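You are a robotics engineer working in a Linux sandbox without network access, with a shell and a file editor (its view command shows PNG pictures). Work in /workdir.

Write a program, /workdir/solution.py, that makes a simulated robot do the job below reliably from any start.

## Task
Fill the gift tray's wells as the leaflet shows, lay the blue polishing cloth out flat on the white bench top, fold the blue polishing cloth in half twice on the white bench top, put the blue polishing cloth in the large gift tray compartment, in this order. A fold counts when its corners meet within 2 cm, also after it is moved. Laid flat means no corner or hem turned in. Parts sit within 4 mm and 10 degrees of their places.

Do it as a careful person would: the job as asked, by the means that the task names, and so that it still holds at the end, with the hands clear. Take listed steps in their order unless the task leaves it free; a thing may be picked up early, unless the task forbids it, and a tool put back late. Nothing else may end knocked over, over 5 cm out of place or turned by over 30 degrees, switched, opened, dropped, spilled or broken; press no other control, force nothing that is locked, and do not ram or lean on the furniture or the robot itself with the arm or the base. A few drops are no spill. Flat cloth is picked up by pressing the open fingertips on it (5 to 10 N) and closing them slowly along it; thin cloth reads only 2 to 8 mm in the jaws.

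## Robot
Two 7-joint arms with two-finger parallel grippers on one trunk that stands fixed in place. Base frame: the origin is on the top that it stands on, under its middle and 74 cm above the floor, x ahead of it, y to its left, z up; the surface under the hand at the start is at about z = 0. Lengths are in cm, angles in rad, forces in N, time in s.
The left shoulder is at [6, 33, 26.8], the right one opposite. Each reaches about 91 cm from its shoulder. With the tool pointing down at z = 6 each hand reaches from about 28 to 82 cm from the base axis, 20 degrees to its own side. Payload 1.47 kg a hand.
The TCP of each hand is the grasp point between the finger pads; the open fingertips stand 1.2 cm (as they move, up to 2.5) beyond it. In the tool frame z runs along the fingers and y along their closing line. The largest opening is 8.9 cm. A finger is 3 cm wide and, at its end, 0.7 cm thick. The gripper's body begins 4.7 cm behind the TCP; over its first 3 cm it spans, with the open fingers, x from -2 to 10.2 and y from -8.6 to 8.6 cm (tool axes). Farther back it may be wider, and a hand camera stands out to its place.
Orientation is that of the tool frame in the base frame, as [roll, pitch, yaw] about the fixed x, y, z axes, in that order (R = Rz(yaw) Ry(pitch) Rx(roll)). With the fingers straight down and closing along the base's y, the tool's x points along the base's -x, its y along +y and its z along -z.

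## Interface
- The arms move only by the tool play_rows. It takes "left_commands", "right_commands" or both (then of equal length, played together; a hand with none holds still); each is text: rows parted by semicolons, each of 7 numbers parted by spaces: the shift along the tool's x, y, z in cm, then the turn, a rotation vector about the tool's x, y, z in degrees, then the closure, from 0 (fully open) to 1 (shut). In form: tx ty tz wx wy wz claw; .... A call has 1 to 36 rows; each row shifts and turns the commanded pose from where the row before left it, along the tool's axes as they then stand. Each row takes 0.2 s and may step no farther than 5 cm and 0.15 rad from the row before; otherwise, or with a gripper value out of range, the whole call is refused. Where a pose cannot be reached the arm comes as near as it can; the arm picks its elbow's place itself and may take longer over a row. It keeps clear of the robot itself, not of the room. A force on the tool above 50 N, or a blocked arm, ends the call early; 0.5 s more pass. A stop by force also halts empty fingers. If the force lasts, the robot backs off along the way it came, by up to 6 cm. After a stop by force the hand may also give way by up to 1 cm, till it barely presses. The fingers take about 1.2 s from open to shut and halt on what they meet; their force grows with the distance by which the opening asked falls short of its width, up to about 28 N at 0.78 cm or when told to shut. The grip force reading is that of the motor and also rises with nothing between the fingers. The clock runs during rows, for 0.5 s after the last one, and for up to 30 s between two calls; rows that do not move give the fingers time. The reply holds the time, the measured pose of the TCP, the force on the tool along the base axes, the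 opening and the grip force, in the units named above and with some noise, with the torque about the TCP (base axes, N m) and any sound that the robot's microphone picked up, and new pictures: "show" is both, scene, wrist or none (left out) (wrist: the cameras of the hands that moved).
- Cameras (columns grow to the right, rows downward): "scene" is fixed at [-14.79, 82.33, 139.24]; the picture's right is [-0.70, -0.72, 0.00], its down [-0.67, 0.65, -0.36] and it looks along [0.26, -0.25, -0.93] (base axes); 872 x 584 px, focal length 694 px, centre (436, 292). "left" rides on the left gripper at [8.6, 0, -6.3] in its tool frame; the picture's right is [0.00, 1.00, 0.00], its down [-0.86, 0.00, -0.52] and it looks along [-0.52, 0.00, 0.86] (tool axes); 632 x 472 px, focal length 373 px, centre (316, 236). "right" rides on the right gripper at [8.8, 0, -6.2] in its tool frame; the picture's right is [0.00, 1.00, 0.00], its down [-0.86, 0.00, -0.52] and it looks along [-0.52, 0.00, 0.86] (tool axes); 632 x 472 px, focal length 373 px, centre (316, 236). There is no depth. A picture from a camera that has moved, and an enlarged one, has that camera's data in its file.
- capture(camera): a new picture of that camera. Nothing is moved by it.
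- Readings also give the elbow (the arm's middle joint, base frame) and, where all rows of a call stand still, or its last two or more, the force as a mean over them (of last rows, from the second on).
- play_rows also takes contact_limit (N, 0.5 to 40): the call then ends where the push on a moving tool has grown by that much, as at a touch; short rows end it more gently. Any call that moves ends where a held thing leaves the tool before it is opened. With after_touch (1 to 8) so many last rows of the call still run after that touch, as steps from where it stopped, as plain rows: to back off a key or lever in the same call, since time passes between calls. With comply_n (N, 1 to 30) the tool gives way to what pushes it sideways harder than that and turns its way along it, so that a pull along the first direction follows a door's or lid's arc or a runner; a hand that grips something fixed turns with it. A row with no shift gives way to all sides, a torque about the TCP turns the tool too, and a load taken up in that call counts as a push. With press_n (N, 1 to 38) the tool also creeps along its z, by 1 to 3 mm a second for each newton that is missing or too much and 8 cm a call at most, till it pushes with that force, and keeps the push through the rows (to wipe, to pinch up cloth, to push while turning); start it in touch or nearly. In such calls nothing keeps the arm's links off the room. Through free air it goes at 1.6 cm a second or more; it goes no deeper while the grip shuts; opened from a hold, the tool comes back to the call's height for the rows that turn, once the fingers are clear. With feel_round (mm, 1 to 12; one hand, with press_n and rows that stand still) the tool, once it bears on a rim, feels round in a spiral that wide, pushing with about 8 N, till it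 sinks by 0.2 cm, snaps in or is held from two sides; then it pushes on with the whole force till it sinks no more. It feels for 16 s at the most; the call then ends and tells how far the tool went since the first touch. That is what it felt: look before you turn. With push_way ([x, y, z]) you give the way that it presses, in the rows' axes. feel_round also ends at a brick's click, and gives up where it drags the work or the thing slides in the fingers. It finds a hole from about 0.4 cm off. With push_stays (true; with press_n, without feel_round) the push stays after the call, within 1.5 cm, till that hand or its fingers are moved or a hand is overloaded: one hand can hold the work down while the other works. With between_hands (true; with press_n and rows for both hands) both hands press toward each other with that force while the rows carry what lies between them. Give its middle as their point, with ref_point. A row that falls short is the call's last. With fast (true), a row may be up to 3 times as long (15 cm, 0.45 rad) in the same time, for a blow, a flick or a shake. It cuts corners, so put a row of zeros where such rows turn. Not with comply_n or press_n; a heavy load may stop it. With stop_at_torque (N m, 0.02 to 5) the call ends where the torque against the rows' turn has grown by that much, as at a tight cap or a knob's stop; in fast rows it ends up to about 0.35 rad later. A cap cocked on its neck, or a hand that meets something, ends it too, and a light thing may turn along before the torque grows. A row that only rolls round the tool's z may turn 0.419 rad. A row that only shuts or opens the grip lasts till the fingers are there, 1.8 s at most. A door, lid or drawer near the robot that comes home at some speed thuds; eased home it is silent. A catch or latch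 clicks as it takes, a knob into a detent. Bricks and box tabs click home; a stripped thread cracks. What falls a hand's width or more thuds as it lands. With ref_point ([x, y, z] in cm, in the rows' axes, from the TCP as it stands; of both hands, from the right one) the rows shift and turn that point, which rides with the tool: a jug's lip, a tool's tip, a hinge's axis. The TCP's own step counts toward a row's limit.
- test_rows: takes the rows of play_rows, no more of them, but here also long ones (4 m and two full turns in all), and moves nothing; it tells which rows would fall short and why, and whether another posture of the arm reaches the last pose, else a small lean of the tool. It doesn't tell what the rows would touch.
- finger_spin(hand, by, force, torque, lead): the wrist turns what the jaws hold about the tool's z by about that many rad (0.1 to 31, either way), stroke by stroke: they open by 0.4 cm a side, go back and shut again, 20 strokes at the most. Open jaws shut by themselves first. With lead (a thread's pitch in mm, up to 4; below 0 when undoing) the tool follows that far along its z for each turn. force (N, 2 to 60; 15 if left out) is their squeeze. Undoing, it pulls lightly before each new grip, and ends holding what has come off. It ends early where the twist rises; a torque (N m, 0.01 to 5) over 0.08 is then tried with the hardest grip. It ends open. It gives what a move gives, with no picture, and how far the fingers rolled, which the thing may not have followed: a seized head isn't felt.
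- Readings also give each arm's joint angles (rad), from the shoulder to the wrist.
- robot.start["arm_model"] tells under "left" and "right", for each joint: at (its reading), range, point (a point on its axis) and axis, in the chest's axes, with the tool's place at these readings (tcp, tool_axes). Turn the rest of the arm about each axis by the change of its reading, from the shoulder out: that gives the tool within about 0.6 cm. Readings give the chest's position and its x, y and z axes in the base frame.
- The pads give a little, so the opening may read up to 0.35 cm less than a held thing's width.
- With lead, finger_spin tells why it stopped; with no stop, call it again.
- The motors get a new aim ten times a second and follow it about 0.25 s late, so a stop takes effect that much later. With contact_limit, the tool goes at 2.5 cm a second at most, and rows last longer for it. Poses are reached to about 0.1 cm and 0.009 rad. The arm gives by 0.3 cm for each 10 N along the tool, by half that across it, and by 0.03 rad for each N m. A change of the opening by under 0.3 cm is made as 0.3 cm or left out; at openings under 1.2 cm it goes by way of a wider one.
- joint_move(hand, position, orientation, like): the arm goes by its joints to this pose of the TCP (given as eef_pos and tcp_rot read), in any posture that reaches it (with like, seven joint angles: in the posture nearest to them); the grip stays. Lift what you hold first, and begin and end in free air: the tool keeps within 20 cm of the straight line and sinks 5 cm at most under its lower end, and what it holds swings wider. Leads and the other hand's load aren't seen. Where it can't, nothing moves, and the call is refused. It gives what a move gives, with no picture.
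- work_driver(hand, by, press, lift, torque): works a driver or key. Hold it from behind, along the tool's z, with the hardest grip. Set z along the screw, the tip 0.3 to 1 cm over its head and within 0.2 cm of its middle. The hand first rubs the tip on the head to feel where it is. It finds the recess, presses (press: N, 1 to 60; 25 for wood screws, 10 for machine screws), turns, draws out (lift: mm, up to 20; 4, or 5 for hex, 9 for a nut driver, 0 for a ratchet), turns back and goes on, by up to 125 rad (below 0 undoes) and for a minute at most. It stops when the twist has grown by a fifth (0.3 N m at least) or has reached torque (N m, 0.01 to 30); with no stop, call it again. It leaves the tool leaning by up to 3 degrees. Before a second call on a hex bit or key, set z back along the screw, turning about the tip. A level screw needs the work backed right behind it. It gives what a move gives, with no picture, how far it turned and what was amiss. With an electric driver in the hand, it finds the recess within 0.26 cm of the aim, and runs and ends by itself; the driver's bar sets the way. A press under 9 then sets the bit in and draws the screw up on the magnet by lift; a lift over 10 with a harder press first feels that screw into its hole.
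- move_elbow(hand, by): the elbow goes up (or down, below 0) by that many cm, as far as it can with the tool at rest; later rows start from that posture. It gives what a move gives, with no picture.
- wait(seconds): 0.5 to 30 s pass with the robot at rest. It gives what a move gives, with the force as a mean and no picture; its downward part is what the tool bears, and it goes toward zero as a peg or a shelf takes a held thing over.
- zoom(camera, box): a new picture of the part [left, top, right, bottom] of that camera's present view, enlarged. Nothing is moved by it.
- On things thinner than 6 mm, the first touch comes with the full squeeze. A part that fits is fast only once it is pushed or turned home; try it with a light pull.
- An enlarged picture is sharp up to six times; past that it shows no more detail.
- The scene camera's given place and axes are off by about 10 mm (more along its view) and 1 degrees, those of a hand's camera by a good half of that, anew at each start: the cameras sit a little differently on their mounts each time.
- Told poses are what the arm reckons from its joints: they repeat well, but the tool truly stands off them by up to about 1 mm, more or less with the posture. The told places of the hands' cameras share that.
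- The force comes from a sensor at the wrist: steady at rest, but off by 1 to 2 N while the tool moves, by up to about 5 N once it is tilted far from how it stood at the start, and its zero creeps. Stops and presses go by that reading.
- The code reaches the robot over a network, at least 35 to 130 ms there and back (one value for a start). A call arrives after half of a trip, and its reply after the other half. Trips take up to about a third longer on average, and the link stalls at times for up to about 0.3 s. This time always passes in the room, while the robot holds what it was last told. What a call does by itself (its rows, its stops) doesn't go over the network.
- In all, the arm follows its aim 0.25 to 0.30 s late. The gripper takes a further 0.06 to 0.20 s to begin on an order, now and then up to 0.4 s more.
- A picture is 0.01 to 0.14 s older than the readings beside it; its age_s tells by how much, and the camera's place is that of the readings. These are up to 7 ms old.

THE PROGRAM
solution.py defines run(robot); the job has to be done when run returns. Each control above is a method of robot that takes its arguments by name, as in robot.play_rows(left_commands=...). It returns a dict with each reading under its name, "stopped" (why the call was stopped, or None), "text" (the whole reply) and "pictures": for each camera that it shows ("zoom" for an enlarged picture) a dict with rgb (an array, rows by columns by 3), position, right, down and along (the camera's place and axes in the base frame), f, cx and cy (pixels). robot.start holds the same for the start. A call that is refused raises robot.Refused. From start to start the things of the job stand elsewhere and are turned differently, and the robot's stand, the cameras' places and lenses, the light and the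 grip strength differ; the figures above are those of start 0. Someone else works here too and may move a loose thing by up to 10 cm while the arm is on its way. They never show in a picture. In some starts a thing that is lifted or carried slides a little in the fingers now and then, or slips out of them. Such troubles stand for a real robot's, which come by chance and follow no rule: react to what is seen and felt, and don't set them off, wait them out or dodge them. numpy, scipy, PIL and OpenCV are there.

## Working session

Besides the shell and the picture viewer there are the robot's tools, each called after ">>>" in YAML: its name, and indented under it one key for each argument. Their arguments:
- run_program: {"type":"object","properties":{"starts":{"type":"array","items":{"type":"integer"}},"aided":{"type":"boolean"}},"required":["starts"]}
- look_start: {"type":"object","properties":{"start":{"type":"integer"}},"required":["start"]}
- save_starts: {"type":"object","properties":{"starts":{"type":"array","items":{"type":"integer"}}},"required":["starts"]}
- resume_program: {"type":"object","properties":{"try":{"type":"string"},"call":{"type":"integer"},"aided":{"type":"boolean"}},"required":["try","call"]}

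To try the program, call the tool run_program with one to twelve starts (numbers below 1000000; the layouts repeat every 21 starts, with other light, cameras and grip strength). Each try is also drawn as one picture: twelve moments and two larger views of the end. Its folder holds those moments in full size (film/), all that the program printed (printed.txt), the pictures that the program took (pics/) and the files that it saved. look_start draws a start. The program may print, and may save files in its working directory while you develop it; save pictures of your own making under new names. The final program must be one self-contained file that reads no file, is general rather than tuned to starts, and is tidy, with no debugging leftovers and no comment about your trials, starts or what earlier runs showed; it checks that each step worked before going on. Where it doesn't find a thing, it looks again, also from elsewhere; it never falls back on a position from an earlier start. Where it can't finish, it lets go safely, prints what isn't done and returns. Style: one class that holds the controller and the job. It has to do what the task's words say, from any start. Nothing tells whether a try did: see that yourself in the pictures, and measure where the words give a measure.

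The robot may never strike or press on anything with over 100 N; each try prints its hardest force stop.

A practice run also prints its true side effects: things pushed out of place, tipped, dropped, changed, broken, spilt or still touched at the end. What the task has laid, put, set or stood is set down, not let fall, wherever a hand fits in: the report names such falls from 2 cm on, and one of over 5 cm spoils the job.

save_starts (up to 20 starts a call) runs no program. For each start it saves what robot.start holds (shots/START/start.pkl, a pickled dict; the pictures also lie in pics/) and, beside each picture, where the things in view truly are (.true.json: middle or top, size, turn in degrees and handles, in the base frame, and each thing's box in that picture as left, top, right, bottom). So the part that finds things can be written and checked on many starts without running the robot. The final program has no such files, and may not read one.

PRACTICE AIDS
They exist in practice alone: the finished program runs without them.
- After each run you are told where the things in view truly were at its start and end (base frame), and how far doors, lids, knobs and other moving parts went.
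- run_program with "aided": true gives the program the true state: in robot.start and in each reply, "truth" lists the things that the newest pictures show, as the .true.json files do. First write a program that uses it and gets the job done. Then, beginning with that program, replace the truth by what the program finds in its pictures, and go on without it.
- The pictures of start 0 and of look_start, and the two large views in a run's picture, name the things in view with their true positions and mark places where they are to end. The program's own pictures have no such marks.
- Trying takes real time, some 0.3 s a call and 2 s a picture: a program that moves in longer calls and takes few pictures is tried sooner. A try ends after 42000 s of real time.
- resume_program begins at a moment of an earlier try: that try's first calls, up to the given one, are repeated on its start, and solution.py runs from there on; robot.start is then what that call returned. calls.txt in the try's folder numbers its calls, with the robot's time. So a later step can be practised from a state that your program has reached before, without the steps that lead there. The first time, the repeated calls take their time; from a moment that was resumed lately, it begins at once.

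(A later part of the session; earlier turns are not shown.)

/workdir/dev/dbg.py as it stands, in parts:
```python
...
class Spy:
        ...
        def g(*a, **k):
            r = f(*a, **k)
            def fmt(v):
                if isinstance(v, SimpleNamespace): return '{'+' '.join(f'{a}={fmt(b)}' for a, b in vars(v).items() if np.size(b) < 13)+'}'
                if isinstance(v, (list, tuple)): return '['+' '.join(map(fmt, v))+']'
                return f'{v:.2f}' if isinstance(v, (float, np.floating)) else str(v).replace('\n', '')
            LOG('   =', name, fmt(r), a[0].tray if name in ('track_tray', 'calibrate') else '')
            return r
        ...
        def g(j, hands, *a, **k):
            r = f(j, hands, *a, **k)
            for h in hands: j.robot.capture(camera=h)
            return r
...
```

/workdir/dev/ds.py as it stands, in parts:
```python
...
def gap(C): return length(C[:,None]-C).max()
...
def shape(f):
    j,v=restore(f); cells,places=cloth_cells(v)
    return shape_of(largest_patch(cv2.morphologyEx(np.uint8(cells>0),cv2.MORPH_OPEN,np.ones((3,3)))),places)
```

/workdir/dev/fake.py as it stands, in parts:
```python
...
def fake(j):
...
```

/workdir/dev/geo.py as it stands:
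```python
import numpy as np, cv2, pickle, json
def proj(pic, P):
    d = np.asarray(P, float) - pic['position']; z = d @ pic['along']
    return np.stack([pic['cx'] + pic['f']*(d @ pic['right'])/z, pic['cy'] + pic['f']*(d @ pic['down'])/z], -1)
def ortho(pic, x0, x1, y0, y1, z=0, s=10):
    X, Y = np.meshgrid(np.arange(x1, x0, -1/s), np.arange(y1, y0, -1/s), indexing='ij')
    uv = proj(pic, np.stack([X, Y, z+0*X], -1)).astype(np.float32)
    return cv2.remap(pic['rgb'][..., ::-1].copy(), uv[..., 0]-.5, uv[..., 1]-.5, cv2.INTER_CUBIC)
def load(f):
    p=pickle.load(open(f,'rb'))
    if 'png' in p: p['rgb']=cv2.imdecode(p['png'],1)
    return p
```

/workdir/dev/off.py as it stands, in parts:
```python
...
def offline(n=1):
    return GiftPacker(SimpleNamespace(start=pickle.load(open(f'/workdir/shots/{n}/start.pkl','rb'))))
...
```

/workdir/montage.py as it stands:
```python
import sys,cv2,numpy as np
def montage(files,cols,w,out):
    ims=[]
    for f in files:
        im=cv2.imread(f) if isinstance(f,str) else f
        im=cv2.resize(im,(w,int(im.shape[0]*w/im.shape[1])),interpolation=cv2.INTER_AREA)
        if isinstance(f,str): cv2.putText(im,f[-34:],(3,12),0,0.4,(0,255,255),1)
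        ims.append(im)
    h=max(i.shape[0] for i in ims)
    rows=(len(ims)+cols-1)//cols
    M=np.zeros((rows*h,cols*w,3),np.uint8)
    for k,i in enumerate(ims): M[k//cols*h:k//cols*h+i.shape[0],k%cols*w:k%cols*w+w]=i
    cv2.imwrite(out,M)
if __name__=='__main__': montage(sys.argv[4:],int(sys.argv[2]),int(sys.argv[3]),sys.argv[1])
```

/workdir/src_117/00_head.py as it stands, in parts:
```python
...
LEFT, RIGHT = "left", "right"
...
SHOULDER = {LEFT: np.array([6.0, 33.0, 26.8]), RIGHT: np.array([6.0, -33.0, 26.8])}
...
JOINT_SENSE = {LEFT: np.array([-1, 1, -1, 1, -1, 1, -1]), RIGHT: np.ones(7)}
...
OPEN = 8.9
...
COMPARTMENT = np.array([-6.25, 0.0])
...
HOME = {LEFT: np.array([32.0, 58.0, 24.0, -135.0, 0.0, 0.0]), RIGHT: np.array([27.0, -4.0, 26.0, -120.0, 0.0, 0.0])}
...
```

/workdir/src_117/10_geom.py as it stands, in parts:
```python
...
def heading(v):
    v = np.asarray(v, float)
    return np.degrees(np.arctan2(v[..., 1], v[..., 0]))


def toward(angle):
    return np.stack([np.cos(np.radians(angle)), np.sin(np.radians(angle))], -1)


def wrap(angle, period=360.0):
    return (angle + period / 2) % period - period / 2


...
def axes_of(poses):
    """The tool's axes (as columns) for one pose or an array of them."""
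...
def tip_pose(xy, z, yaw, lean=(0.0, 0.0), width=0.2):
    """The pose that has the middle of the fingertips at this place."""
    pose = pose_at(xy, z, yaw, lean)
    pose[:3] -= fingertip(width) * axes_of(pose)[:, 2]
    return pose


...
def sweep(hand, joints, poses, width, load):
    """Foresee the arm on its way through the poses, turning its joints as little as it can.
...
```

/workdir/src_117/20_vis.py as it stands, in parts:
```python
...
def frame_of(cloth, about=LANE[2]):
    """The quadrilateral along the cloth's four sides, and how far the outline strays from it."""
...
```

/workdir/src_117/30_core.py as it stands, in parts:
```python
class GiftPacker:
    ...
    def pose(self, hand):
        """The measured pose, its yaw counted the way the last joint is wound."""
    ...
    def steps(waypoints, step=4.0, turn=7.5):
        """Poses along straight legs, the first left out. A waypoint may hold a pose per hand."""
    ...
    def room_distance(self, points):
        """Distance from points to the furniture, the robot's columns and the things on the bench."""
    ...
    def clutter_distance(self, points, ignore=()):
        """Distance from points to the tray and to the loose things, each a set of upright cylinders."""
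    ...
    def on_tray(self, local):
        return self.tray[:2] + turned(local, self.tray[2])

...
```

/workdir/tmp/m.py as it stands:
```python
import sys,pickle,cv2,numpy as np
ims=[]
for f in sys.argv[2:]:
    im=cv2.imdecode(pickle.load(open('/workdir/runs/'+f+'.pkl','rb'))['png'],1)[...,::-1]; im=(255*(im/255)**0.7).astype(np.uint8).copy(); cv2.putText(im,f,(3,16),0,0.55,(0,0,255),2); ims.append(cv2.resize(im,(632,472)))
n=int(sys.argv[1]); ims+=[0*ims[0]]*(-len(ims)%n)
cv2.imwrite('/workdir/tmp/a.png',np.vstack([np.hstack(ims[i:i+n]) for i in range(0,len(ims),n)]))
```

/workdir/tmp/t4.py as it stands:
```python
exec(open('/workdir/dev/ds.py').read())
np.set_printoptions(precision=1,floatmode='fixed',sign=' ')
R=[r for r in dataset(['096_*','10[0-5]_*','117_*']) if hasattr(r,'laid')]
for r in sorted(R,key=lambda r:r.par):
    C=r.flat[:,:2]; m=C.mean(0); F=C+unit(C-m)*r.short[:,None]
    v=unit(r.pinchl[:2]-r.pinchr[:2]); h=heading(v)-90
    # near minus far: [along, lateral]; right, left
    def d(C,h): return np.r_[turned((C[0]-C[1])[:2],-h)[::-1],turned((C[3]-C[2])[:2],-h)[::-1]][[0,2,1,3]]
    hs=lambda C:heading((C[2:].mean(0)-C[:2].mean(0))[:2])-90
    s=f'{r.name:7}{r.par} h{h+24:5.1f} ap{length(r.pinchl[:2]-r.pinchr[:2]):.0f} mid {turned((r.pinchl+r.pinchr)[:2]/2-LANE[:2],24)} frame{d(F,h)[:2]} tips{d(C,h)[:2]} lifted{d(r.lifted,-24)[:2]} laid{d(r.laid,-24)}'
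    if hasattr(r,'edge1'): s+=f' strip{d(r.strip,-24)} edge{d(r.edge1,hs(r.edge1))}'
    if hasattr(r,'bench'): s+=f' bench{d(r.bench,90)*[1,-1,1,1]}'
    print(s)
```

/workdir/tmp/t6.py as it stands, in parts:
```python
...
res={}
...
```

View /workdir/tmp/a.png

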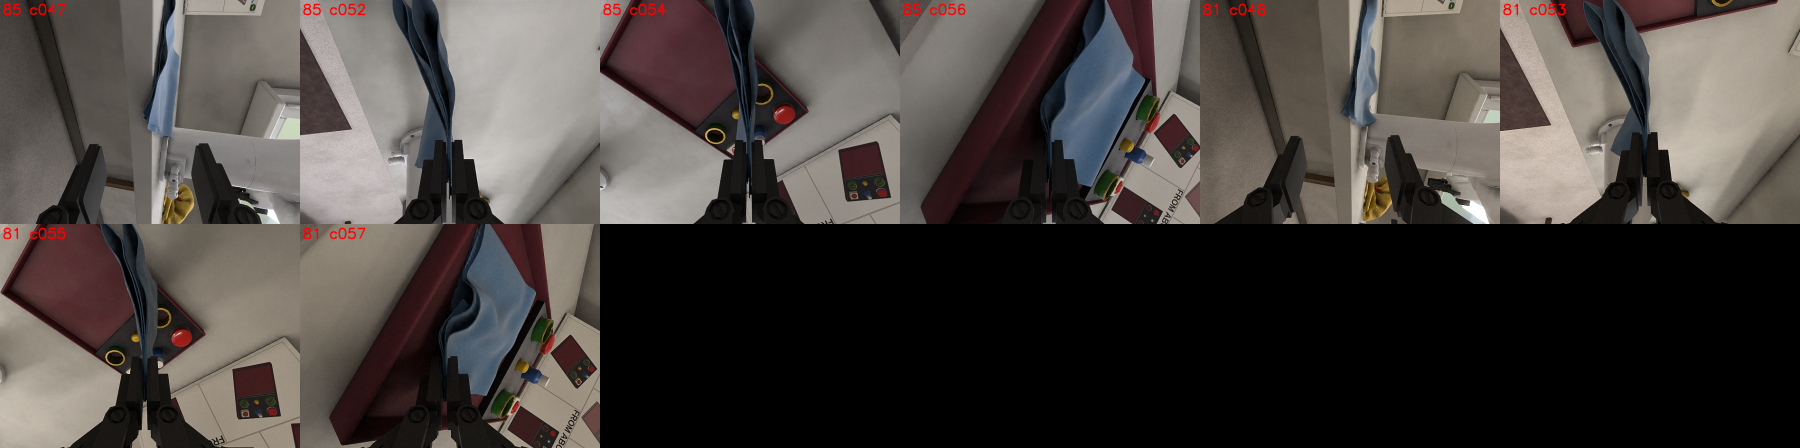

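```bash
cd /workdir && ls runs/123_start81/*.pkl | tail -1; ls runs/122_start85/*.pkl | tail -1; python3 tmp/m.py 2 123_start81/c044 123_start81/c057 123_start81/c063 122_start85/c062; grep "stow>move" runs/123_*/log.txt | cut -c1-200; cat dev/off.py; cat dev/fake.py
```

```text
runs/123_start81/c063.pkl
runs/122_start85/c062.pkl
#52 [276s t=764] stow>move l [  7.8   56.44  24.31 -89.85 -10.15  10.46] z=24.31 F=[-0.5  0.8  0.3] M=[-12.  -8.  -1.] w=0.36,g=7.1 q3,7=-0.3,0.1
#53 cap left stow>move
#54 [287s t=767] stow>move l [ 15.3   76.97  24.6  -36.02   0.3   -0.26] z=24.6 F=[-0.3  0.3  0. ] M=[-3. -5. -2.] w=0.36,g=7.3 q3,7=-0.0,1.2
#55 cap left stow>move
#56 [313s t=773] stow>move l [  3.64  60.84   3.67 -35.78 -26.28 -36.68] z=3.67 F=[0.3 1.2 0.3] M=[-11.   0.  -5.] w=0.36,g=7.3 q3,7=-0.3,-1.2
#57 cap left stow>move
import glob, pickle, sys
src=''.join(open(f).read() for f in sorted(glob.glob('/workdir/src/[0-8]*.py')))
exec(compile(src,'src','exec'))
np.set_printoptions(precision=2, suppress=True, linewidth=200)
P = lambda *a: np.array((list(a)+[0, 0])[:6], float)
def offline(n=1):
    return GiftPacker(SimpleNamespace(start=pickle.load(open(f'/workdir/shots/{n}/start.pkl','rb'))))
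sys.path[:0]=['/workdir/dev','/workdir']
from geo import load
from montage import montage
def vload(j, f):
    p = load(f); j.now.update(p['st']); v = j.view_of(p['cam'], p); v.truth = p['truth']; v.rgb = p['rgb']; v.file = f; v.p = p; return v
KIND = {'brooch mount':'brooch','polish phial':'phial','pill pot':'pot','thimble':'thimble','napkin ring':'ring'}
def restore(f):
    p = load(f); j = offline(); vars(j).update(p['job']); return j, vload(j, f)
def why(j, v, kind, floor=0.0):
    for px in outlines(v, *part_colour(v, kind), convex=kind!="phial"):
        flat = to_level(v, px, 2.2+floor); f = robust_fit(lambda x: part_errors(v, PARTS[kind], px, x, floor), flat.mean(0))
        print(v.file[-8:], kind, px.mean(0), f.x, 'area %.2f' % (area(flat)/PARTS[kind].width**2), stands_out(v, kind, px), 'err', np.percentile(abs(f.fun), [50, 75]), 'room %.1f' % j.room_distance(np.linspace([*flat.mean(0), 2.2+floor], v.origin, 30)).min())
def show(v, kind, c, floor=0.0, size=110):
    q0 = np.round(to_pixels(v, np.r_[c, floor+2.0])); k = 330/size
    im = cv2.resize(cv2.getRectSubPix(v.rgb[..., ::-1].copy(), (size, size), tuple(q0-.5)), None, fx=k, fy=k, interpolation=cv2.INTER_CUBIC); im = (255*(im/255.)**0.7).astype(np.uint8)
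    for px in outlines(v, *part_colour(v, kind), convex=kind!="phial"):
        for q in px: cv2.circle(im, tuple(((q-q0+size/2)*k).astype(int)), 1, (0, 255, 0))
    for z, r in PARTS[kind].profile:
        for q in to_pixels(v, at_height(c+r*toward(np.arange(0, 360, 8.)), floor+z)): cv2.circle(im, tuple(((q-q0+size/2)*k).astype(int)), 0, (255, 255, 0))
    return im
class Fake:
    """kinematic stand-in"""
    def __init__(s,j): s.j=j
def fake(j):
    import time
    t=[time.time()]
    def play(paths,openings=None,**o):
        m=j.margins({h:np.array(p) for h,p in paths.items()}).min()
        for h,p in paths.items():
            p=np.array(p); st=np.vstack([j.pose(h),p]); A=axes_of(st)
            assert length(np.diff(st[:,:3],axis=0)).max()<5 and Rotation.from_matrix(A[:-1].transpose(0,2,1)@A[1:]).magnitude().max()<0.15
            if openings is not None: j.opening[h]=np.ravel(openings)[-1]; j.now[h+'_width']=max(0.3,j.opening[h])
            p[-1,2]=max(p[-1,2],2.5*-axes_of(p[-1])[2,2])
            j.now[h+'_joint angles']=sweep(h,j.now[h+'_joint angles'],p,1,[]).joints; j.now[h+'_eef_pos']=p[-1,:3]; j.now[h+'_tcp_rot']=Rotation.from_matrix(axes_of(p[-1])).as_euler('xyz')
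        import traceback
        print('%.0fs'%(time.time()-t[0]),'>'.join(x.name for x in traceback.extract_stack()[-5:-1] if x.name not in('<module>','follow','move'))[-40:],'m=%.1f'%m,*[np.round(j.pose(h)).astype(int) for h in paths]); t[0]=time.time(); return False
    j.play=play
def explain(j,h,way,width=4.6):
    lead=j.steps([j.pose(h),way[0]],8.0,25.0); P_=np.array([*lead,*j.steps(way,1.5)]); a=sweep(h,j.now[h+'_joint angles'],P_,width,[]); n=len(lead)-1
    print(np.round(way[0]),'joint %.1f room %.1f clutter %.1f'%(a.room[n:].min(),(j.room_distance(a.centres)-a.radii)[n:].min(),(j.clutter_distance(a.centres)-a.radii)[n:].min()),'all %.1f'%j.margin({h:way},width),a.joints)
_bw=GiftPacker.best_way
def bw(j,h,ways,width,*a,**k):
    try: return _bw(j,h,ways,width,*a,**k)
    except RuntimeError:
        print(j.now[h+'_joint angles'])
        for w in ways[:6]: explain(j,h,w,width)
        raise
GiftPacker.best_way=bw
def _gh(j,h):
    j.travel(h,HOME[h]); home=HOME[h]; q=[np.radians(heading(home[:2] - SHOULDER[h][:2])) * JOINT_SENSE[h][0], -0.3, 0.0, 2.3, 0.0, 1.1, 0.0]
    j.now[h+'_joint angles']=sweep(h,q,np.tile(home,(3,1)),OPEN,[]).joints
GiftPacker.go_home=_gh
```

View /workdir/tmp/a.png

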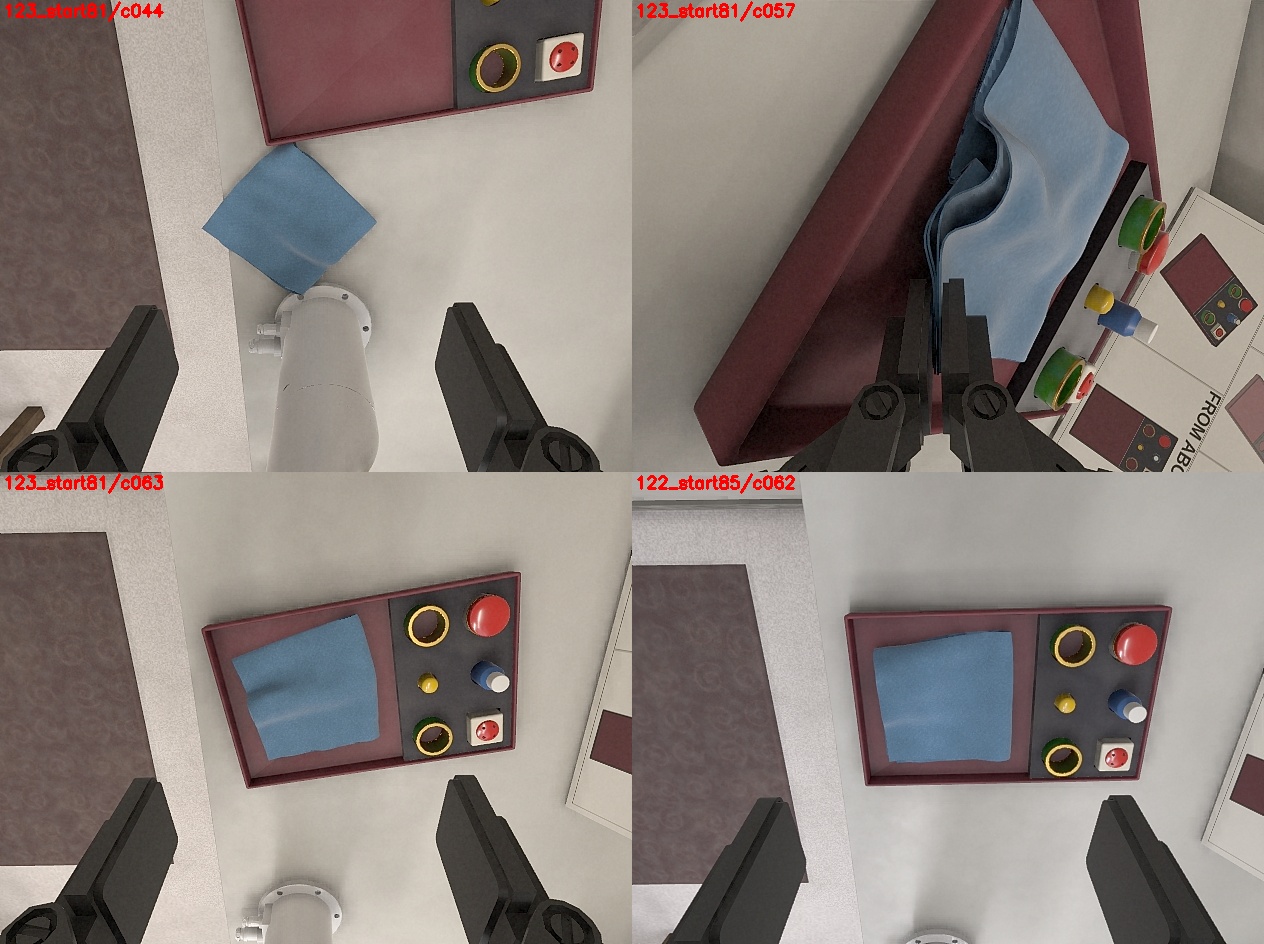

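```bash
cd /workdir && cat > tmp/t7.py <<'E'
exec(open('/workdir/dev/off.py').read()); exec(open('/workdir/dev/fake.py').read())
seen={}
for d in sorted(glob.glob('/workdir/runs/1[01]?_start*')):
    s=int(d.split('start')[1]); fs=glob.glob(d+'/c*.pkl')
    if len(fs)>40: seen[s]=pickle.load(open(max(fs,key=lambda p:int(p.split('/c')[-1][:-4])),'rb'))['job']
pickle.dump(seen,open('/workdir/tmp/jobs.pkl','wb'))
arc = [(11.5, 22, 0), (11.5, 18.5, 5), (6, 16.5, 20), (1, 13, 35), (-3.5, 7.5, 45), (-5.8, 3.5, 45), (-6.6, 1.9, 45)]
for s,job in sorted(seen.items(),key=lambda a:a[1]['tray'][1]):
    j=offline(); vars(j).update(job); j.clutter.pop('cloth',None); home=HOME[LEFT]; h=LEFT
    q=[np.radians(heading(home[:2] - SHOULDER[h][:2])) * JOINT_SENSE[h][0], -0.3, 0.0, 2.3, 0.0, 1.1, 0.0]
    j.now[h+'_joint angles']=sweep(h,q,np.tile(home,(3,1)),OPEN,[]).joints; j.now[h+'_eef_pos']=home[:3]; j.now[h+'_tcp_rot']=Rotation.from_matrix(axes_of(home)).as_euler('xyz')
    o=''
    for way in (225,135,315):
        out=toward(j.tray[2]+way); poses=[tip_pose(j.on_tray(COMPARTMENT)-d*out,z,j.tray[2]+way-270-(180 if way==315 else 0),lean*out) for d,z,lean in arc]
        lead=j.steps([j.pose(h),poses[0]],8.0,25.0); P_=np.array([*lead,*j.steps(poses,1.5)]); a=sweep(h,j.now[h+'_joint angles'],P_,0.4,[]); n=len(lead)-1
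        o+=' | j %4.1f room %4.1f parts %4.1f'%(a.room[n:].min(),(j.room_distance(a.centres)-a.radii)[n:].min(),(j.clutter_distance(a.centres,['tray'])-a.radii)[n:].min())
    print('%2d %2d'%(s,s%21),np.round(j.tray,1),np.round([j.on_tray([x,-10])[1] for x in (-16,3)],1),o)
E
python3 tmp/t7.py
```

```text
69  6 [14.4 67.2 12. ] [54.1 58.1]  | j -1.6 room -4.3 parts 10.0 | j  6.3 room 10.2 parts  9.9 | j  4.1 room  7.8 parts  0.6
 6  6 [14.4 67.3 12.1] [54.1 58.1]  | j -1.6 room -4.4 parts  7.1 | j  6.3 room 10.2 parts  9.9 | j  4.1 room  7.8 parts  0.6
90  6 [14.4 67.3 12. ] [54.2 58.1]  | j -1.6 room -4.3 parts 10.0 | j  6.3 room 10.2 parts  9.9 | j  4.2 room  7.8 parts  0.6
81 18 [14.7 68.6  9. ] [56.2 59.2]  | j -0.6 room -2.0 parts 10.0 | j  6.7 room  9.3 parts  9.9 | j  4.4 room  8.2 parts  0.6
75 12 [14.8 70.1  0.6] [60.  60.2]  | j  1.8 room  2.1 parts  9.9 | j  7.1 room  8.3 parts  9.9 | j  4.2 room  7.5 parts  0.6
96 12 [14.9 70.1  0.5] [60.  60.2]  | j  1.8 room  2.1 parts  9.9 | j  7.1 room  8.3 parts  9.9 | j  4.2 room  7.5 parts  0.6
12 12 [14.8 70.1  0.6] [60.  60.2]  | j  1.8 room  2.1 parts  9.9 | j  7.1 room  8.3 parts  9.9 | j  4.2 room  7.5 parts  0.6
78 15 [16.4 70.4  2.7] [59.6 60.5]  | j  1.1 room  1.3 parts  9.9 | j  7.4 room  8.4 parts  9.9 | j  4.8 room  8.3 parts  1.1
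14 14 [15.  71.1 -1.8] [61.6 61. ]  | j  2.9 room  3.2 parts  9.9 | j  7.4 room  7.3 parts  9.9 | j  4.4 room  7.7 parts  0.6
98 14 [15.  71.2 -1.8] [61.7 61.1]  | j  3.0 room  3.2 parts  9.9 | j  7.4 room  7.2 parts  9.9 | j  4.4 room  7.7 parts  0.6
16 16 [16.3 72.9 -3.2] [63.8 62.7]  | j  4.4 room  4.4 parts 10.0 | j  8.1 room  4.9 parts  9.9 | j  5.1 room  8.6 parts  0.6
79 16 [16.4 72.9 -3.3] [63.9 62.8]  | j  4.4 room  4.4 parts 10.0 | j  8.1 room  4.8 parts  9.9 | j  5.1 room  8.7 parts  0.6
 5  5 [13.6 73.7 -6.2] [65.4 63.4]  | j  5.6 room  6.6 parts 10.0 | j  8.2 room  2.9 parts  9.9 | j  4.7 room  8.2 parts  0.6
89  5 [13.6 73.7 -6.1] [65.5 63.4]  | j  5.6 room  6.6 parts 10.0 | j  8.2 room  2.9 parts  9.9 | j  4.7 room  8.2 parts  0.6
68  5 [13.5 73.7 -6.1] [65.5 63.4]  | j  5.6 room  6.6 parts 10.0 | j  8.2 room  2.9 parts  9.9 | j  4.7 room  8.2 parts  0.6
93  9 [15. 74. 15.] [60.2 65.1]  | j  0.5 room -0.6 parts 10.0 | j  8.6 room  8.5 parts  9.9 | j  6.9 room 10.5 parts  0.6
72  9 [15.  74.  15.1] [60.2 65.2]  | j  0.5 room -0.6 parts 10.0 | j  8.6 room  8.5 parts  9.9 | j  6.9 room 10.5 parts  0.6
85  1 [14.3 76.   1. ] [65.8 66.1]  | j  5.3 room  6.3 parts 10.0 | j  9.0 room  3.6 parts  9.9 | j  6.2 room  9.5 parts  0.6
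64  1 [14.2 76.1  1. ] [65.8 66.2]  | j  5.4 room  6.4 parts 10.0 | j  9.0 room  3.6 parts  9.9 | j  6.2 room  9.4 parts  0.6
 1  1 [14.2 76.2  1. ] [65.9 66.3]  | j  5.4 room  6.4 parts 10.0 | j  8.9 room  3.5 parts  9.9 | j  6.2 room  9.3 parts  0.6
17 17 [15.8 76.9 -2.8] [67.7 66.8]  | j  6.1 room  7.5 parts 10.0 | j  7.5 room  1.0 parts  9.9 | j  6.5 room  8.1 parts  0.6
80 17 [15.8 77.  -2.9] [67.8 66.8]  | j  6.1 room  7.6 parts 10.0 | j  7.5 room  0.9 parts  9.9 | j  6.5 room  8.1 parts  0.6
82 19 [13.9 77.7  8.6] [65.4 68.3]  | j  5.0 room  6.0 parts  9.9 | j  9.8 room  5.5 parts  9.9 | j  7.4 room  9.0 parts  0.6
74 11 [15.  78.2 -0.9] [68.5 68.2]  | j  6.4 room  7.1 parts 10.0 | j  6.9 room  0.6 parts  9.9 | j  6.9 room  7.1 parts  0.6
95 11 [15.1 78.2 -1. ] [68.5 68.2]  | j  6.4 room  7.1 parts 10.0 | j  6.8 room  0.5 parts  9.9 | j  6.9 room  7.0 parts  0.6
11 11 [15.  78.3 -1. ] [68.5 68.2]  | j  6.4 room  7.1 parts 10.0 | j  6.8 room  0.5 parts  9.9 | j  6.9 room  7.0 parts  0.6
65  2 [16.7 78.7 -0.1] [68.8 68.7]  | j  6.2 room  6.7 parts 10.0 | j  7.1 room  0.4 parts  9.9 | j  7.5 room  6.7 parts  0.6
86  2 [16.7 78.8 -0.3] [68.8 68.7]  | j  6.3 room  6.6 parts 10.0 | j  7.0 room  0.3 parts  9.9 | j  7.5 room  6.6 parts  0.6
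67  4 [17.  79.7  4.2] [68.6 70. ]  | j  6.0 room  6.1 parts 10.0 | j  7.7 room  1.4 parts  9.9 | j  8.3 room  6.3 parts  0.6
 4  4 [17.1 79.8  4.3] [68.6 70. ]  | j  6.0 room  6.0 parts 10.0 | j  7.7 room  1.4 parts  9.9 | j  8.3 room  6.2 parts  0.6
70  7 [20.6 79.8  1.2] [69.5 69.9]  | j  6.2 room  5.7 parts 11.7 | j  7.3 room -0.1 parts 11.7 | j  8.8 room  5.8 parts  1.1
91  7 [20.7 79.8  1. ] [69.6 69.9]  | j  6.3 room  5.7 parts 10.0 | j  7.2 room -0.2 parts  9.9 | j  8.8 room  5.7 parts  0.6
88  4 [17.1 79.8  4.2] [68.7 70.1]  | j  6.0 room  6.0 parts 10.0 | j  7.6 room  1.3 parts  9.9 | j  8.3 room  6.1 parts  0.6
 7  7 [20.7 79.9  1.2] [69.5 69.9]  | j  6.2 room  5.7 parts 10.0 | j  7.3 room -0.1 parts  9.9 | j  8.8 room  5.7 parts  0.6
10 10 [25.  80.2  0.2] [70.2 70.2]  | j  6.5 room  5.2 parts 10.0 | j  7.2 room -0.9 parts  9.9 | j  9.8 room  5.2 parts  0.6
73 10 [25.  80.3  0.4] [70.2 70.3]  | j  6.5 room  5.2 parts 10.0 | j  7.2 room -0.9 parts  9.9 | j  9.9 room  5.2 parts  0.6
94 10 [24.9 80.3  0.5] [70.2 70.3]  | j  6.5 room  5.1 parts 10.0 | j  7.2 room -0.9 parts  9.9 | j  9.9 room  5.1 parts  0.6
66  3 [24.8 80.4 -2.1] [71.  70.2]  | j  6.8 room  4.9 parts 10.0 | j  6.2 room -2.1 parts  9.9 | j  9.6 room  4.8 parts  0.6
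84  0 [23.1 80.4  1.9] [69.8 70.5]  | j  6.3 room  5.2 parts 10.0 | j  7.5 room -0.3 parts  9.9 | j  9.6 room  5.3 parts  0.6
 0  0 [23.2 80.4  1.9] [69.9 70.5]  | j  6.3 room  5.2 parts 10.0 | j  7.5 room -0.3 parts  9.9 | j  9.6 room  5.3 parts  0.6
63  0 [23.1 80.4  2. ] [69.9 70.5]  | j  6.3 room  5.2 parts 10.0 | j  7.5 room -0.3 parts  9.9 | j  9.6 room  5.3 parts  0.6
 8  8 [14.2 80.4 -4.3] [71.6 70.2]  | j  7.8 room  4.7 parts 10.1 | j  2.8 room -3.1 parts  9.9 | j  7.3 room  4.5 parts  0.6
71  8 [14.3 80.4 -4.2] [71.6 70.2]  | j  7.8 room  4.7 parts 10.1 | j  2.8 room -3.0 parts  9.9 | j  7.4 room  4.5 parts  0.6
 3  3 [24.8 80.5 -1.8] [71.  70.4]  | j  6.8 room  4.8 parts 10.0 | j  6.2 room -2.1 parts  9.9 | j  9.7 room  4.7 parts  0.6
97 13 [22.9 80.5 -4.5] [71.8 70.3]  | j  7.2 room  4.6 parts 10.0 | j  4.8 room -3.2 parts  9.9 | j  8.9 room  4.4 parts  0.6
92  8 [14.2 80.5 -4.3] [71.7 70.3]  | j  7.8 room  4.6 parts 10.1 | j  2.7 room -3.1 parts  9.9 | j  7.4 room  4.4 parts  0.6
76 13 [22.8 80.5 -4.6] [71.8 70.3]  | j  7.2 room  4.5 parts 10.0 | j  4.7 room -3.3 parts  9.9 | j  8.9 room  4.4 parts  0.6
87  3 [24.8 80.5 -1.9] [71.1 70.4]  | j  6.8 room  4.7 parts 10.0 | j  6.1 room -2.2 parts  9.9 | j  9.7 room  4.6 parts  0.6
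```

```bash
cd /workdir && python3 tmp/t4.py | cut -c1-220
```

```text
096_56 hshs h  1.9 ap23 mid [-0.4 -0.6] frame[ 0.2 -0.3] tips[-0.4 -0.8] lifted[-0.3 -0.1] laid[-0.7  0.0 -0.4 -0.7] strip[-0.7 -0.0 -0.4 -0.5] edge[-0.7 -0.1 -0.5 -0.4] bench[-0.4 -0.4 -0.7 -0.1]
096_59 hshs h  3.1 ap23 mid [-0.0 -1.0] frame[-0.6 -0.5] tips[-0.8 -0.8] lifted[-0.5 -0.6] laid[-0.9 -0.7 -0.6 -1.6] strip[-1.0 -0.7 -0.7 -1.6] edge[-1.0 -0.7 -0.6 -0.8] bench[-0.6 -1.2 -0.5 -0.8]
100_63 hshs h -1.7 ap23 mid [-0.8  0.9] frame[-1.2 -0.7] tips[-1.3 -0.5] lifted[-0.6 -0.7] laid[-0.9 -0.5 -0.3 -0.2] strip[-0.9 -0.5 -0.3 -0.1] edge[-1.1 -0.7 -0.6  0.0] bench[-1.0 -1.4 -0.7 -0.0]
100_66 hshs h  3.0 ap23 mid [ 2.0 -3.0] frame[-1.2 -0.6] tips[-0.9 -0.8] lifted[-0.4 -0.6] laid[-1.0 -0.4 -0.6  0.2] strip[-1.0 -0.3 -0.7  0.3] edge[-0.9 -0.5 -0.5  0.2] bench[-0.4 -1.4 -0.5 -0.2]
100_69 hshs h -3.1 ap23 mid [ 0.0  0.8] frame[-0.6 -0.8] tips[-0.6 -0.5] lifted[-0.3 -0.2] laid[-0.7 -0.4 -0.8 -0.1] strip[-0.7 -0.3 -0.7  0.0] edge[-0.8 -0.7 -0.7  0.3] bench[-0.6 -1.7 -0.8  0.6]
100_70 hshs h  5.8 ap23 mid [ 2.1 -4.0] frame[-1.4  0.2] tips[-1.1  0.0] lifted[-0.9  0.2] laid[-1.6 -0.4 -0.3 -0.6] strip[-1.6 -0.4 -0.3 -0.6] edge[-1.5 -0.5 -0.3 -0.3] bench[-0.9 -0.5 -0.7 -0.5]
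100_72 hshs h -0.6 ap23 mid [ 2.5 -1.6] frame[-0.0 -1.3] tips[-1.5 -1.2] lifted[-0.8 -1.6] laid[-5.4 -1.1  0.1 -1.3] strip[-5.6 -1.2  0.1 -1.2] edge[-5.6 -1.4  0.1  0.1] bench[-5.3 -1.7  1.4  0.3]
100_74 hshs h  1.5 ap23 mid [-0.8 -0.4] frame[ 0.6  0.8] tips[-0.1  0.7] lifted[ 0.4  0.1] laid[-0.3  0.2  0.0 -0.4] strip[-0.4  0.2  0.1 -0.4] edge[-0.5 -0.6 -0.0 -0.4] bench[ 0.0 -0.2 -0.2 -0.2]
105_75 hshs h -0.5 ap23 mid [-0.6  0.3] frame[ 0.5  0.4] tips[ 0.2  0.1] lifted[ 0.3 -0.2] laid[ 0.2  0.4 -0.1 -1.4] strip[ 0.2  0.5 -0.1 -1.4] edge[-0.1  0.1 -0.1 -0.7] bench[ 0.3 -0.3 -0.1 -0.3]
117_88 hshs h -2.2 ap23 mid [-1.0 -0.5] frame[-0.7 -1.1] tips[-0.8 -1.5] lifted[-0.4 -1.3] laid[-0.6 -0.7  0.1 -1.4] strip[-0.6 -0.7  0.1 -1.4] edge[-0.7 -0.9 -0.0 -1.0] bench[-0.6 -2.0  0.0 -0.9]
117_90 hshs h -0.6 ap23 mid [-0.4  1.9] frame[-2.1 -1.7] tips[-1.5 -1.8] lifted[-1.3 -1.4] laid[-1.2 -0.8 -1.0  0.1] strip[-1.3 -0.9 -1.0  0.1] edge[-1.4 -0.8 -1.0  0.2] bench[-1.0 -1.5 -1.2  0.8]
117_92 hshs h -3.5 ap23 mid [ 0.2  0.3] frame[-0.3 -1.6] tips[ 0.2 -1.2] lifted[ 1.0 -0.8] laid[-0.5 -0.5 -0.1  0.3] strip[-0.4 -0.5 -0.1  0.2] edge[-0.7 -0.6 -0.4  0.4] bench[-0.8 -1.6 -0.4  0.3]
117_93 hshs h -3.7 ap23 mid [-1.0  0.9] frame[-1.3 -1.5] tips[-1.4 -1.2] lifted[-1.0 -1.2] laid[-1.1 -1.0 -0.4 -1.3] strip[-1.1 -1.1 -0.4 -1.3] edge[-1.2 -1.1 -0.4 -1.0] bench[-1.0 -1.3 -0.2 -1.1]
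117_96 hshs h -1.5 ap19 mid [-1.0  0.1] frame[-0.4  1.4] tips[-0.7 -0.1] lifted[-1.5 -1.4] laid[ 1.5 -2.6 -0.8 -1.4]
096_51 shsh h -4.0 ap23 mid [ 2.6  1.2] frame[ 0.2  0.9] tips[ 0.4  0.9] lifted[ 0.5  0.6] laid[ 0.6  1.1  0.1 -0.6] strip[ 0.7  1.2  0.0 -0.5] edge[ 0.6  0.9  0.1 -0.3] bench[ 0.6  0.4  0.1 -0.5]
096_55 shsh h  7.4 ap23 mid [ 1.9  0.0] frame[ 0.4  2.0] tips[ 2.0  0.8] lifted[ 0.3 -2.3] laid[ 1.2 -2.9 -5.8 -0.7]
096_61 shsh h  4.1 ap23 mid [-0.0 -0.9] frame[ 0.7  0.9] tips[ 0.9  0.7] lifted[ 0.9  0.6] laid[ 1.1  1.2  0.1 -0.8] strip[ 1.2  1.2  0.1 -0.8] edge[ 1.2  0.5  0.1 -0.9] bench[ 1.4  0.5 -0.0 -1.4]
100_64 shsh h -3.4 ap23 mid [ 1.1  2.9] frame[-0.3  0.2] tips[ 0.1  0.4] lifted[ 0.1  0.5] laid[-0.0  0.5 -0.8  0.1] strip[-0.0  0.5 -0.8  0.2] edge[-0.1  0.3 -0.6  0.5] bench[-0.3 -0.2 -0.3  0.1]
100_65 shsh h -1.0 ap23 mid [-0.0  0.3] frame[-0.1 -0.6] tips[ 0.8 -0.4] lifted[ 0.6 -0.8] laid[ 0.9  0.2 -2.2 -0.6] strip[ 0.9  0.1 -2.2 -0.7] edge[ 0.9 -0.4 -2.2 -0.8] bench[ 1.4 -0.4 -1.4 -0.9]
100_67 shsh h  1.8 ap23 mid [ 0.4  1.4] frame[ 0.8  1.8] tips[ 1.4  1.7] lifted[ 1.8  2.2] laid[ 2.1  2.8  1.2 -3.6] strip[ 2.2  2.8  1.0 -3.6] edge[ 2.2  2.7  1.0 -3.4] bench[ 2.3  2.9  0.5 -3.3]
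100_68 shsh h -3.2 ap23 mid [ 1.8  3.7] frame[ 0.2  0.8] tips[ 0.6  0.7] lifted[ 0.2 -0.2] laid[ 0.1  0.3 -0.8 -0.9] strip[-0.0  0.3 -0.8 -0.9] edge[ 0.0  0.3 -0.6 -0.8] bench[ 0.2 -0.4 -0.7 -0.8]
100_71 shsh h  2.1 ap23 mid [-0.0 -0.0] frame[-0.6  0.9] tips[-1.0  0.7] lifted[-0.3  0.7] laid[ 0.4  1.1  0.4 -0.4] strip[ 0.5  1.1  0.4 -0.5] edge[ 0.3  0.2  0.4 -0.6] bench[ 0.2  0.6  0.5 -0.8]
100_73 shsh h  6.2 ap23 mid [ 0.7 -0.3] frame[ 0.7  1.8] tips[ 1.2  1.8] lifted[ 0.8  0.7] laid[ 2.0  1.3 -0.6 -0.0] strip[ 2.0  1.3 -0.6  0.1] edge[ 0.9  1.2 -0.7 -0.1] bench[ 1.4  0.1 -1.0  0.0]
105_76 shsh h -1.6 ap23 mid [ 2.5  0.6] frame[ 1.0  1.7] tips[ 0.8  1.7] lifted[ 0.9  1.5] laid[ 0.9  1.5 -0.5 -0.6] strip[ 0.8  1.6 -0.5 -0.6] edge[ 0.7  0.9 -0.4 -0.7] bench[ 0.4  0.1 -0.2 -0.7]
105_79 shsh h -0.7 ap23 mid [-1.0  1.2] frame[ 0.5  0.4] tips[ 0.2  0.3] lifted[ 0.3 -0.1] laid[ 1.4  0.6 -0.1 -0.7] strip[ 1.4  0.5 -0.1 -0.8] edge[ 1.1  0.3 -0.1 -0.7] bench[ 0.7 -0.2 -0.1 -0.7]
105_80 shsh h -0.9 ap23 mid [-0.7  0.4] frame[ 0.0 -1.2] tips[ 0.2 -2.1] lifted[ 0.1  0.5] laid[ 0.5  1.0 -1.4 -0.8] strip[ 0.4  1.0 -1.4 -0.8] edge[ 0.3  0.8 -1.3 -0.3] bench[-0.1  0.1 -0.7 -0.2]
105_81 shsh h  0.4 ap23 mid [-1.3  0.3] frame[-0.9  0.7] tips[-2.0  1.1] lifted[-0.8  0.8] laid[-0.2  1.3  0.4 -0.3] strip[-0.3  1.4  0.3 -0.4] edge[-0.6  1.1  0.2 -0.3] bench[ 0.2  0.8 -0.0 -0.5]
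105_82 shsh h -1.6 ap23 mid [ 0.6  1.0] frame[ 0.3  1.0] tips[ 0.2  0.8] lifted[ 0.3  0.7] laid[ 0.8  1.5 -0.0 -1.4] strip[ 0.8  1.5 -0.0 -1.4] edge[ 0.7  1.1 -0.1 -1.3] bench[ 0.7  1.0 -0.0 -1.1]
105_84 shsh h -0.9 ap23 mid [ 0.7  0.5] frame[ 0.2  1.2] tips[ 0.6  1.1] lifted[ 0.6  0.7] laid[ 1.0  1.0 -0.1 -0.5] strip[ 1.0  1.1 -0.1 -0.5] edge[ 0.4  0.9 -0.4 -0.4] bench[ 0.5  0.5 -0.1 -0.4]
105_85 shsh h -3.0 ap23 mid [-1.6  0.8] frame[ 0.6  1.5] tips[ 0.6  1.6] lifted[ 1.1  1.7] laid[ 1.3  1.5  0.2 -0.5] strip[ 1.2  1.5  0.2 -0.6] edge[ 0.8  1.0  0.2 -0.5] bench[ 1.0  1.2  0.4 -0.5]
105_86 shsh h  6.2 ap23 mid [ 2.8 -1.1] frame[ 1.0  1.1] tips[ 1.2  0.7] lifted[ 0.8  0.8] laid[ 1.6  0.5  0.3 -0.9] strip[ 1.6  0.5  0.3 -0.9] edge[ 0.8  0.7  0.0 -1.0] bench[ 0.8  0.6  0.1 -0.7]
117_87 shsh h  0.8 ap23 mid [-1.0  0.1] frame[-0.2 -1.0] tips[-0.4 -0.9] lifted[-0.4 -0.9] laid[-0.0 -0.3 -0.1 -0.3] strip[-0.0 -0.4 -0.1 -0.4] edge[-0.1 -0.3  0.1 -0.2] bench[-0.2 -0.4  0.0 -0.3]
117_89 shsh h -1.8 ap23 mid [-0.4 -0.2] frame[-0.2 -0.5] tips[ 0.2 -0.2] lifted[ 0.6  0.0] laid[ 1.0  0.5 -0.5 -0.9] strip[ 1.0  0.6 -0.5 -0.9] edge[ 0.9  0.2 -0.3 -0.8] bench[ 0.6 -0.2 -0.3 -0.8]
117_91 shsh h -0.6 ap23 mid [ 1.0  0.4] frame[ 0.7  1.1] tips[ 0.4  1.0] lifted[ 0.3  0.9] laid[ 0.5  1.8 -0.0 -1.2] strip[ 0.5  1.8 -0.0 -1.2] edge[ 0.6  1.4  0.1 -1.1] bench[ 0.6  1.1  0.1 -1.0]
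117_92 shsh h  1.1 ap23 mid [-0.6  0.4] frame[ 0.7  1.0] tips[ 0.7  0.9] lifted[ 0.0  0.4] laid[ 0.0  0.7 -0.7  0.1] strip[ 0.1  0.7 -0.6  0.1] edge[ 0.0 -0.0 -0.6  0.3] bench[ 0.0 -0.2 -0.4 -0.0]
117_94 shsh h -1.9 ap23 mid [ 1.7 -0.5] frame[-0.6  1.4] tips[-0.7  1.2] lifted[ 0.2  1.5] laid[ 0.4  1.5  0.4 -1.0] strip[ 0.4  1.6  0.4 -1.0] edge[ 0.4  1.3  0.5 -1.0] bench[ 0.4  0.5  0.4 -0.5]
117_95 shsh h  1.6 ap23 mid [ 2.1  1.1] frame[ 0.7  0.9] tips[ 0.1  0.9] lifted[ 0.6  0.9] laid[ 0.9  1.1  0.3 -0.4] strip[ 0.8  1.0  0.3 -0.4] edge[ 0.3  1.1  0.2 -0.5] bench[ 0.3  0.5  0.1 -0.6]
117_96 shsh h  2.9 ap19 mid [ 2.4  0.2] frame[ 1.2  1.2] tips[ 1.0  1.3] lifted[ 0.9  1.2] laid[ 0.8  1.6  0.2 -0.4]
117_96 shsh h  1.2 ap19 mid [-1.1  0.4] frame[ 0.2  1.9] tips[ 0.3  2.0] lifted[ 0.1  1.1] laid[ 1.0  2.1 -0.1 -0.9]
117_97 shsh h  3.5 ap23 mid [-0.0  1.3] frame[ 0.5  1.5] tips[ 0.5  1.1] lifted[ 1.1  1.7] laid[ 1.2  2.1  0.0 -1.6] strip[ 1.2  2.0  0.0 -1.7] edge[ 1.3  1.5  0.1 -1.3] bench[ 1.4  1.1  0.1 -2.0]
117_98 shsh h  3.5 ap23 mid [ 0.7  0.0] frame[ 1.1  1.1] tips[ 0.7  1.2] lifted[ 0.9  1.2] laid[ 1.1  1.9  0.6 -0.7] strip[ 1.1  1.8  0.5 -0.8] edge[ 1.0  1.5  0.7 -0.7] bench[ 1.0  0.7  0.2 -0.4]
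```

```bash
cd /workdir && cat > tmp/t8.py <<'E'
exec(open('/workdir/tmp/t6.py').read())
from scipy.optimize import minimize
np.set_printoptions(precision=1,floatmode='fixed',sign=' ')
S=[]
for r in R:
    f=frame_of(shape(r.flat_f)); w=heading(r.pinchl[:2]-r.pinchr[:2])-90; S.append(-np.radians(wrap(f.heading-w))*28.7)
S=np.array(S); print(S)
B0=np.array([r.bench for r in R]); got=B0[:,2:,:2].mean(1)-B0[:,:2,:2].mean(1)
def gaps(p,e):
    k,b,a,bx,by=p; B=B0.copy(); d=k*S+b
    B[:,:,0]+=d[:,None]*[.5,-.5,.5,-.5]; B[:,:,1]+=d[:,None]*[-.5,.5,-.5,.5]+a*np.array([.5,-.5,-.5,.5])
    B[:,2:,:2]+=(np.array(e)-got-[bx,by])[:,None]
    return np.array([gap(b) for b in B])
cost=lambda g:np.minimum(np.logaddexp(0,(g-1.6)*4)/4,1.0).mean()
print('as run',np.sort([gap(b) for b in B0]))
for k,e in res.items():
    o=minimize(lambda p:cost(gaps(p,e)),[0.3,0,0.3,*np.mean(e,0)],method='Nelder-Mead'); print(k,'%.3f'%o.fun,np.round(o.x*10,1),np.sort(gaps(o.x,e))[-14:])
    if k=='now': g=gaps(o.x,e); print([(r.name,round(x,1)) for r,x in zip(R,g.tolist()) if x>1.7])
print(np.sort(np.ptp(B0[:,:,2],axis=1)))
E
python3 tmp/t8.py
```

```text
now [0.79 0.03] [0.54 0.52]
corners [ 0.57 -0.06] [0.55 0.56]
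tips [0.43 0.28] [0.6  0.47]
local [ 0.69 -0.12] [0.53 0.46]
fixed [30.   -0.06] [0.67 0.56]
fixed2 [29.91 -0.12] [0.57 0.46]
strip [ 0.64 -0.12] [0.48 0.46]
half [15.3  -0.12] [0.53 0.46]
truth [0.38 0.27] [0.34 0.29]
held [0.5  0.32] [0.36 0.31]
[ 0.7 -0.2 -0.5  1.0 -0.9 -0.1 -0.3 -0.7  0.3 -0.9 -0.7  0.5  1.1  0.3  0.3  0.9  0.4 -0.1  0.2  0.7  0.6  0.9  0.9 -0.4 -1.0 -0.4 -1.6  0.9 -1.0  0.8 -1.3  0.3  0.8  1.0  0.9]
as run [ 0.7  0.9  0.9  0.9  1.0  1.1  1.2  1.2  1.2  1.3  1.3  1.4  1.5  1.5  1.5  1.6  1.6  1.6  1.7  1.7  1.7  1.7  1.8  1.9  1.9  1.9  2.0  2.0  2.3  2.5  2.8  2.8  2.8  2.9  2.9]
now 0.168 [ 6.2  0.1  4.9  7.7  1.1] [ 1.5  1.5  1.5  1.6  1.6  1.6  1.7  1.8  1.9  1.9  2.1  2.1  2.1  2.9]
[('096_61', 2.1), ('100_65', 2.1), ('100_66', 1.9), ('100_73', 2.1), ('117_88', 2.9), ('117_89', 1.7), ('117_92', 1.8), ('117_93', 1.9)]
corners 0.180 [ 6.6 -0.0  3.5  6.1 -0.0] [ 1.5  1.5  1.6  1.6  1.6  1.7  1.8  1.8  1.9  1.9  2.0  2.3  2.3  2.7]
tips 0.152 [ 6.4 -0.0  2.6  4.4  2.0] [ 1.5  1.5  1.6  1.6  1.7  1.7  1.8  1.8  1.8  1.9  1.9  2.0  2.0  2.3]
local 0.146 [ 6.4  0.4  4.1  6.6 -1.6] [ 1.5  1.5  1.6  1.6  1.6  1.7  1.7  1.8  1.8  1.9  2.0  2.0  2.0  2.1]
fixed 0.196 [  5.8   0.2   3.9 300.6  -1.0] [ 1.6  1.6  1.6  1.6  1.7  1.8  1.8  1.8  1.9  2.0  2.2  2.3  2.4  2.5]
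fixed2 0.146 [  5.8  -0.0   4.2 299.9  -1.8] [ 1.5  1.5  1.6  1.6  1.6  1.6  1.7  1.7  1.8  1.8  2.0  2.0  2.1  2.2]
strip 0.124 [ 5.2 -0.0  5.4  6.6 -1.4] [ 1.4  1.5  1.5  1.6  1.6  1.7  1.7  1.7  1.8  1.8  1.9  1.9  1.9  1.9]
half 0.141 [  5.9   0.2   4.5 153.6  -1.7] [ 1.5  1.5  1.6  1.6  1.7  1.7  1.7  1.7  1.8  1.9  1.9  2.0  2.0  2.1]
truth 0.074 [ 5.8 -0.1  4.9  4.2  2.5] [ 1.3  1.4  1.4  1.4  1.5  1.5  1.5  1.5  1.5  1.5  1.6  1.7  1.7  1.7]
held 0.081 [ 5.7 -0.0  4.8  5.0  3.6] [ 1.3  1.4  1.4  1.4  1.5  1.5  1.5  1.5  1.6  1.6  1.7  1.7  1.7  1.8]
[ 0.0  0.2  0.3  0.4  0.4  0.5  0.5  0.5  0.6  0.6  0.7  0.7  0.8  0.8  0.8  0.9  0.9  0.9  0.9  0.9  0.9  0.9  1.0  1.0  1.0  1.0  1.1  1.1  1.1  1.2  1.2  1.2  1.3  1.3  1.3]
```

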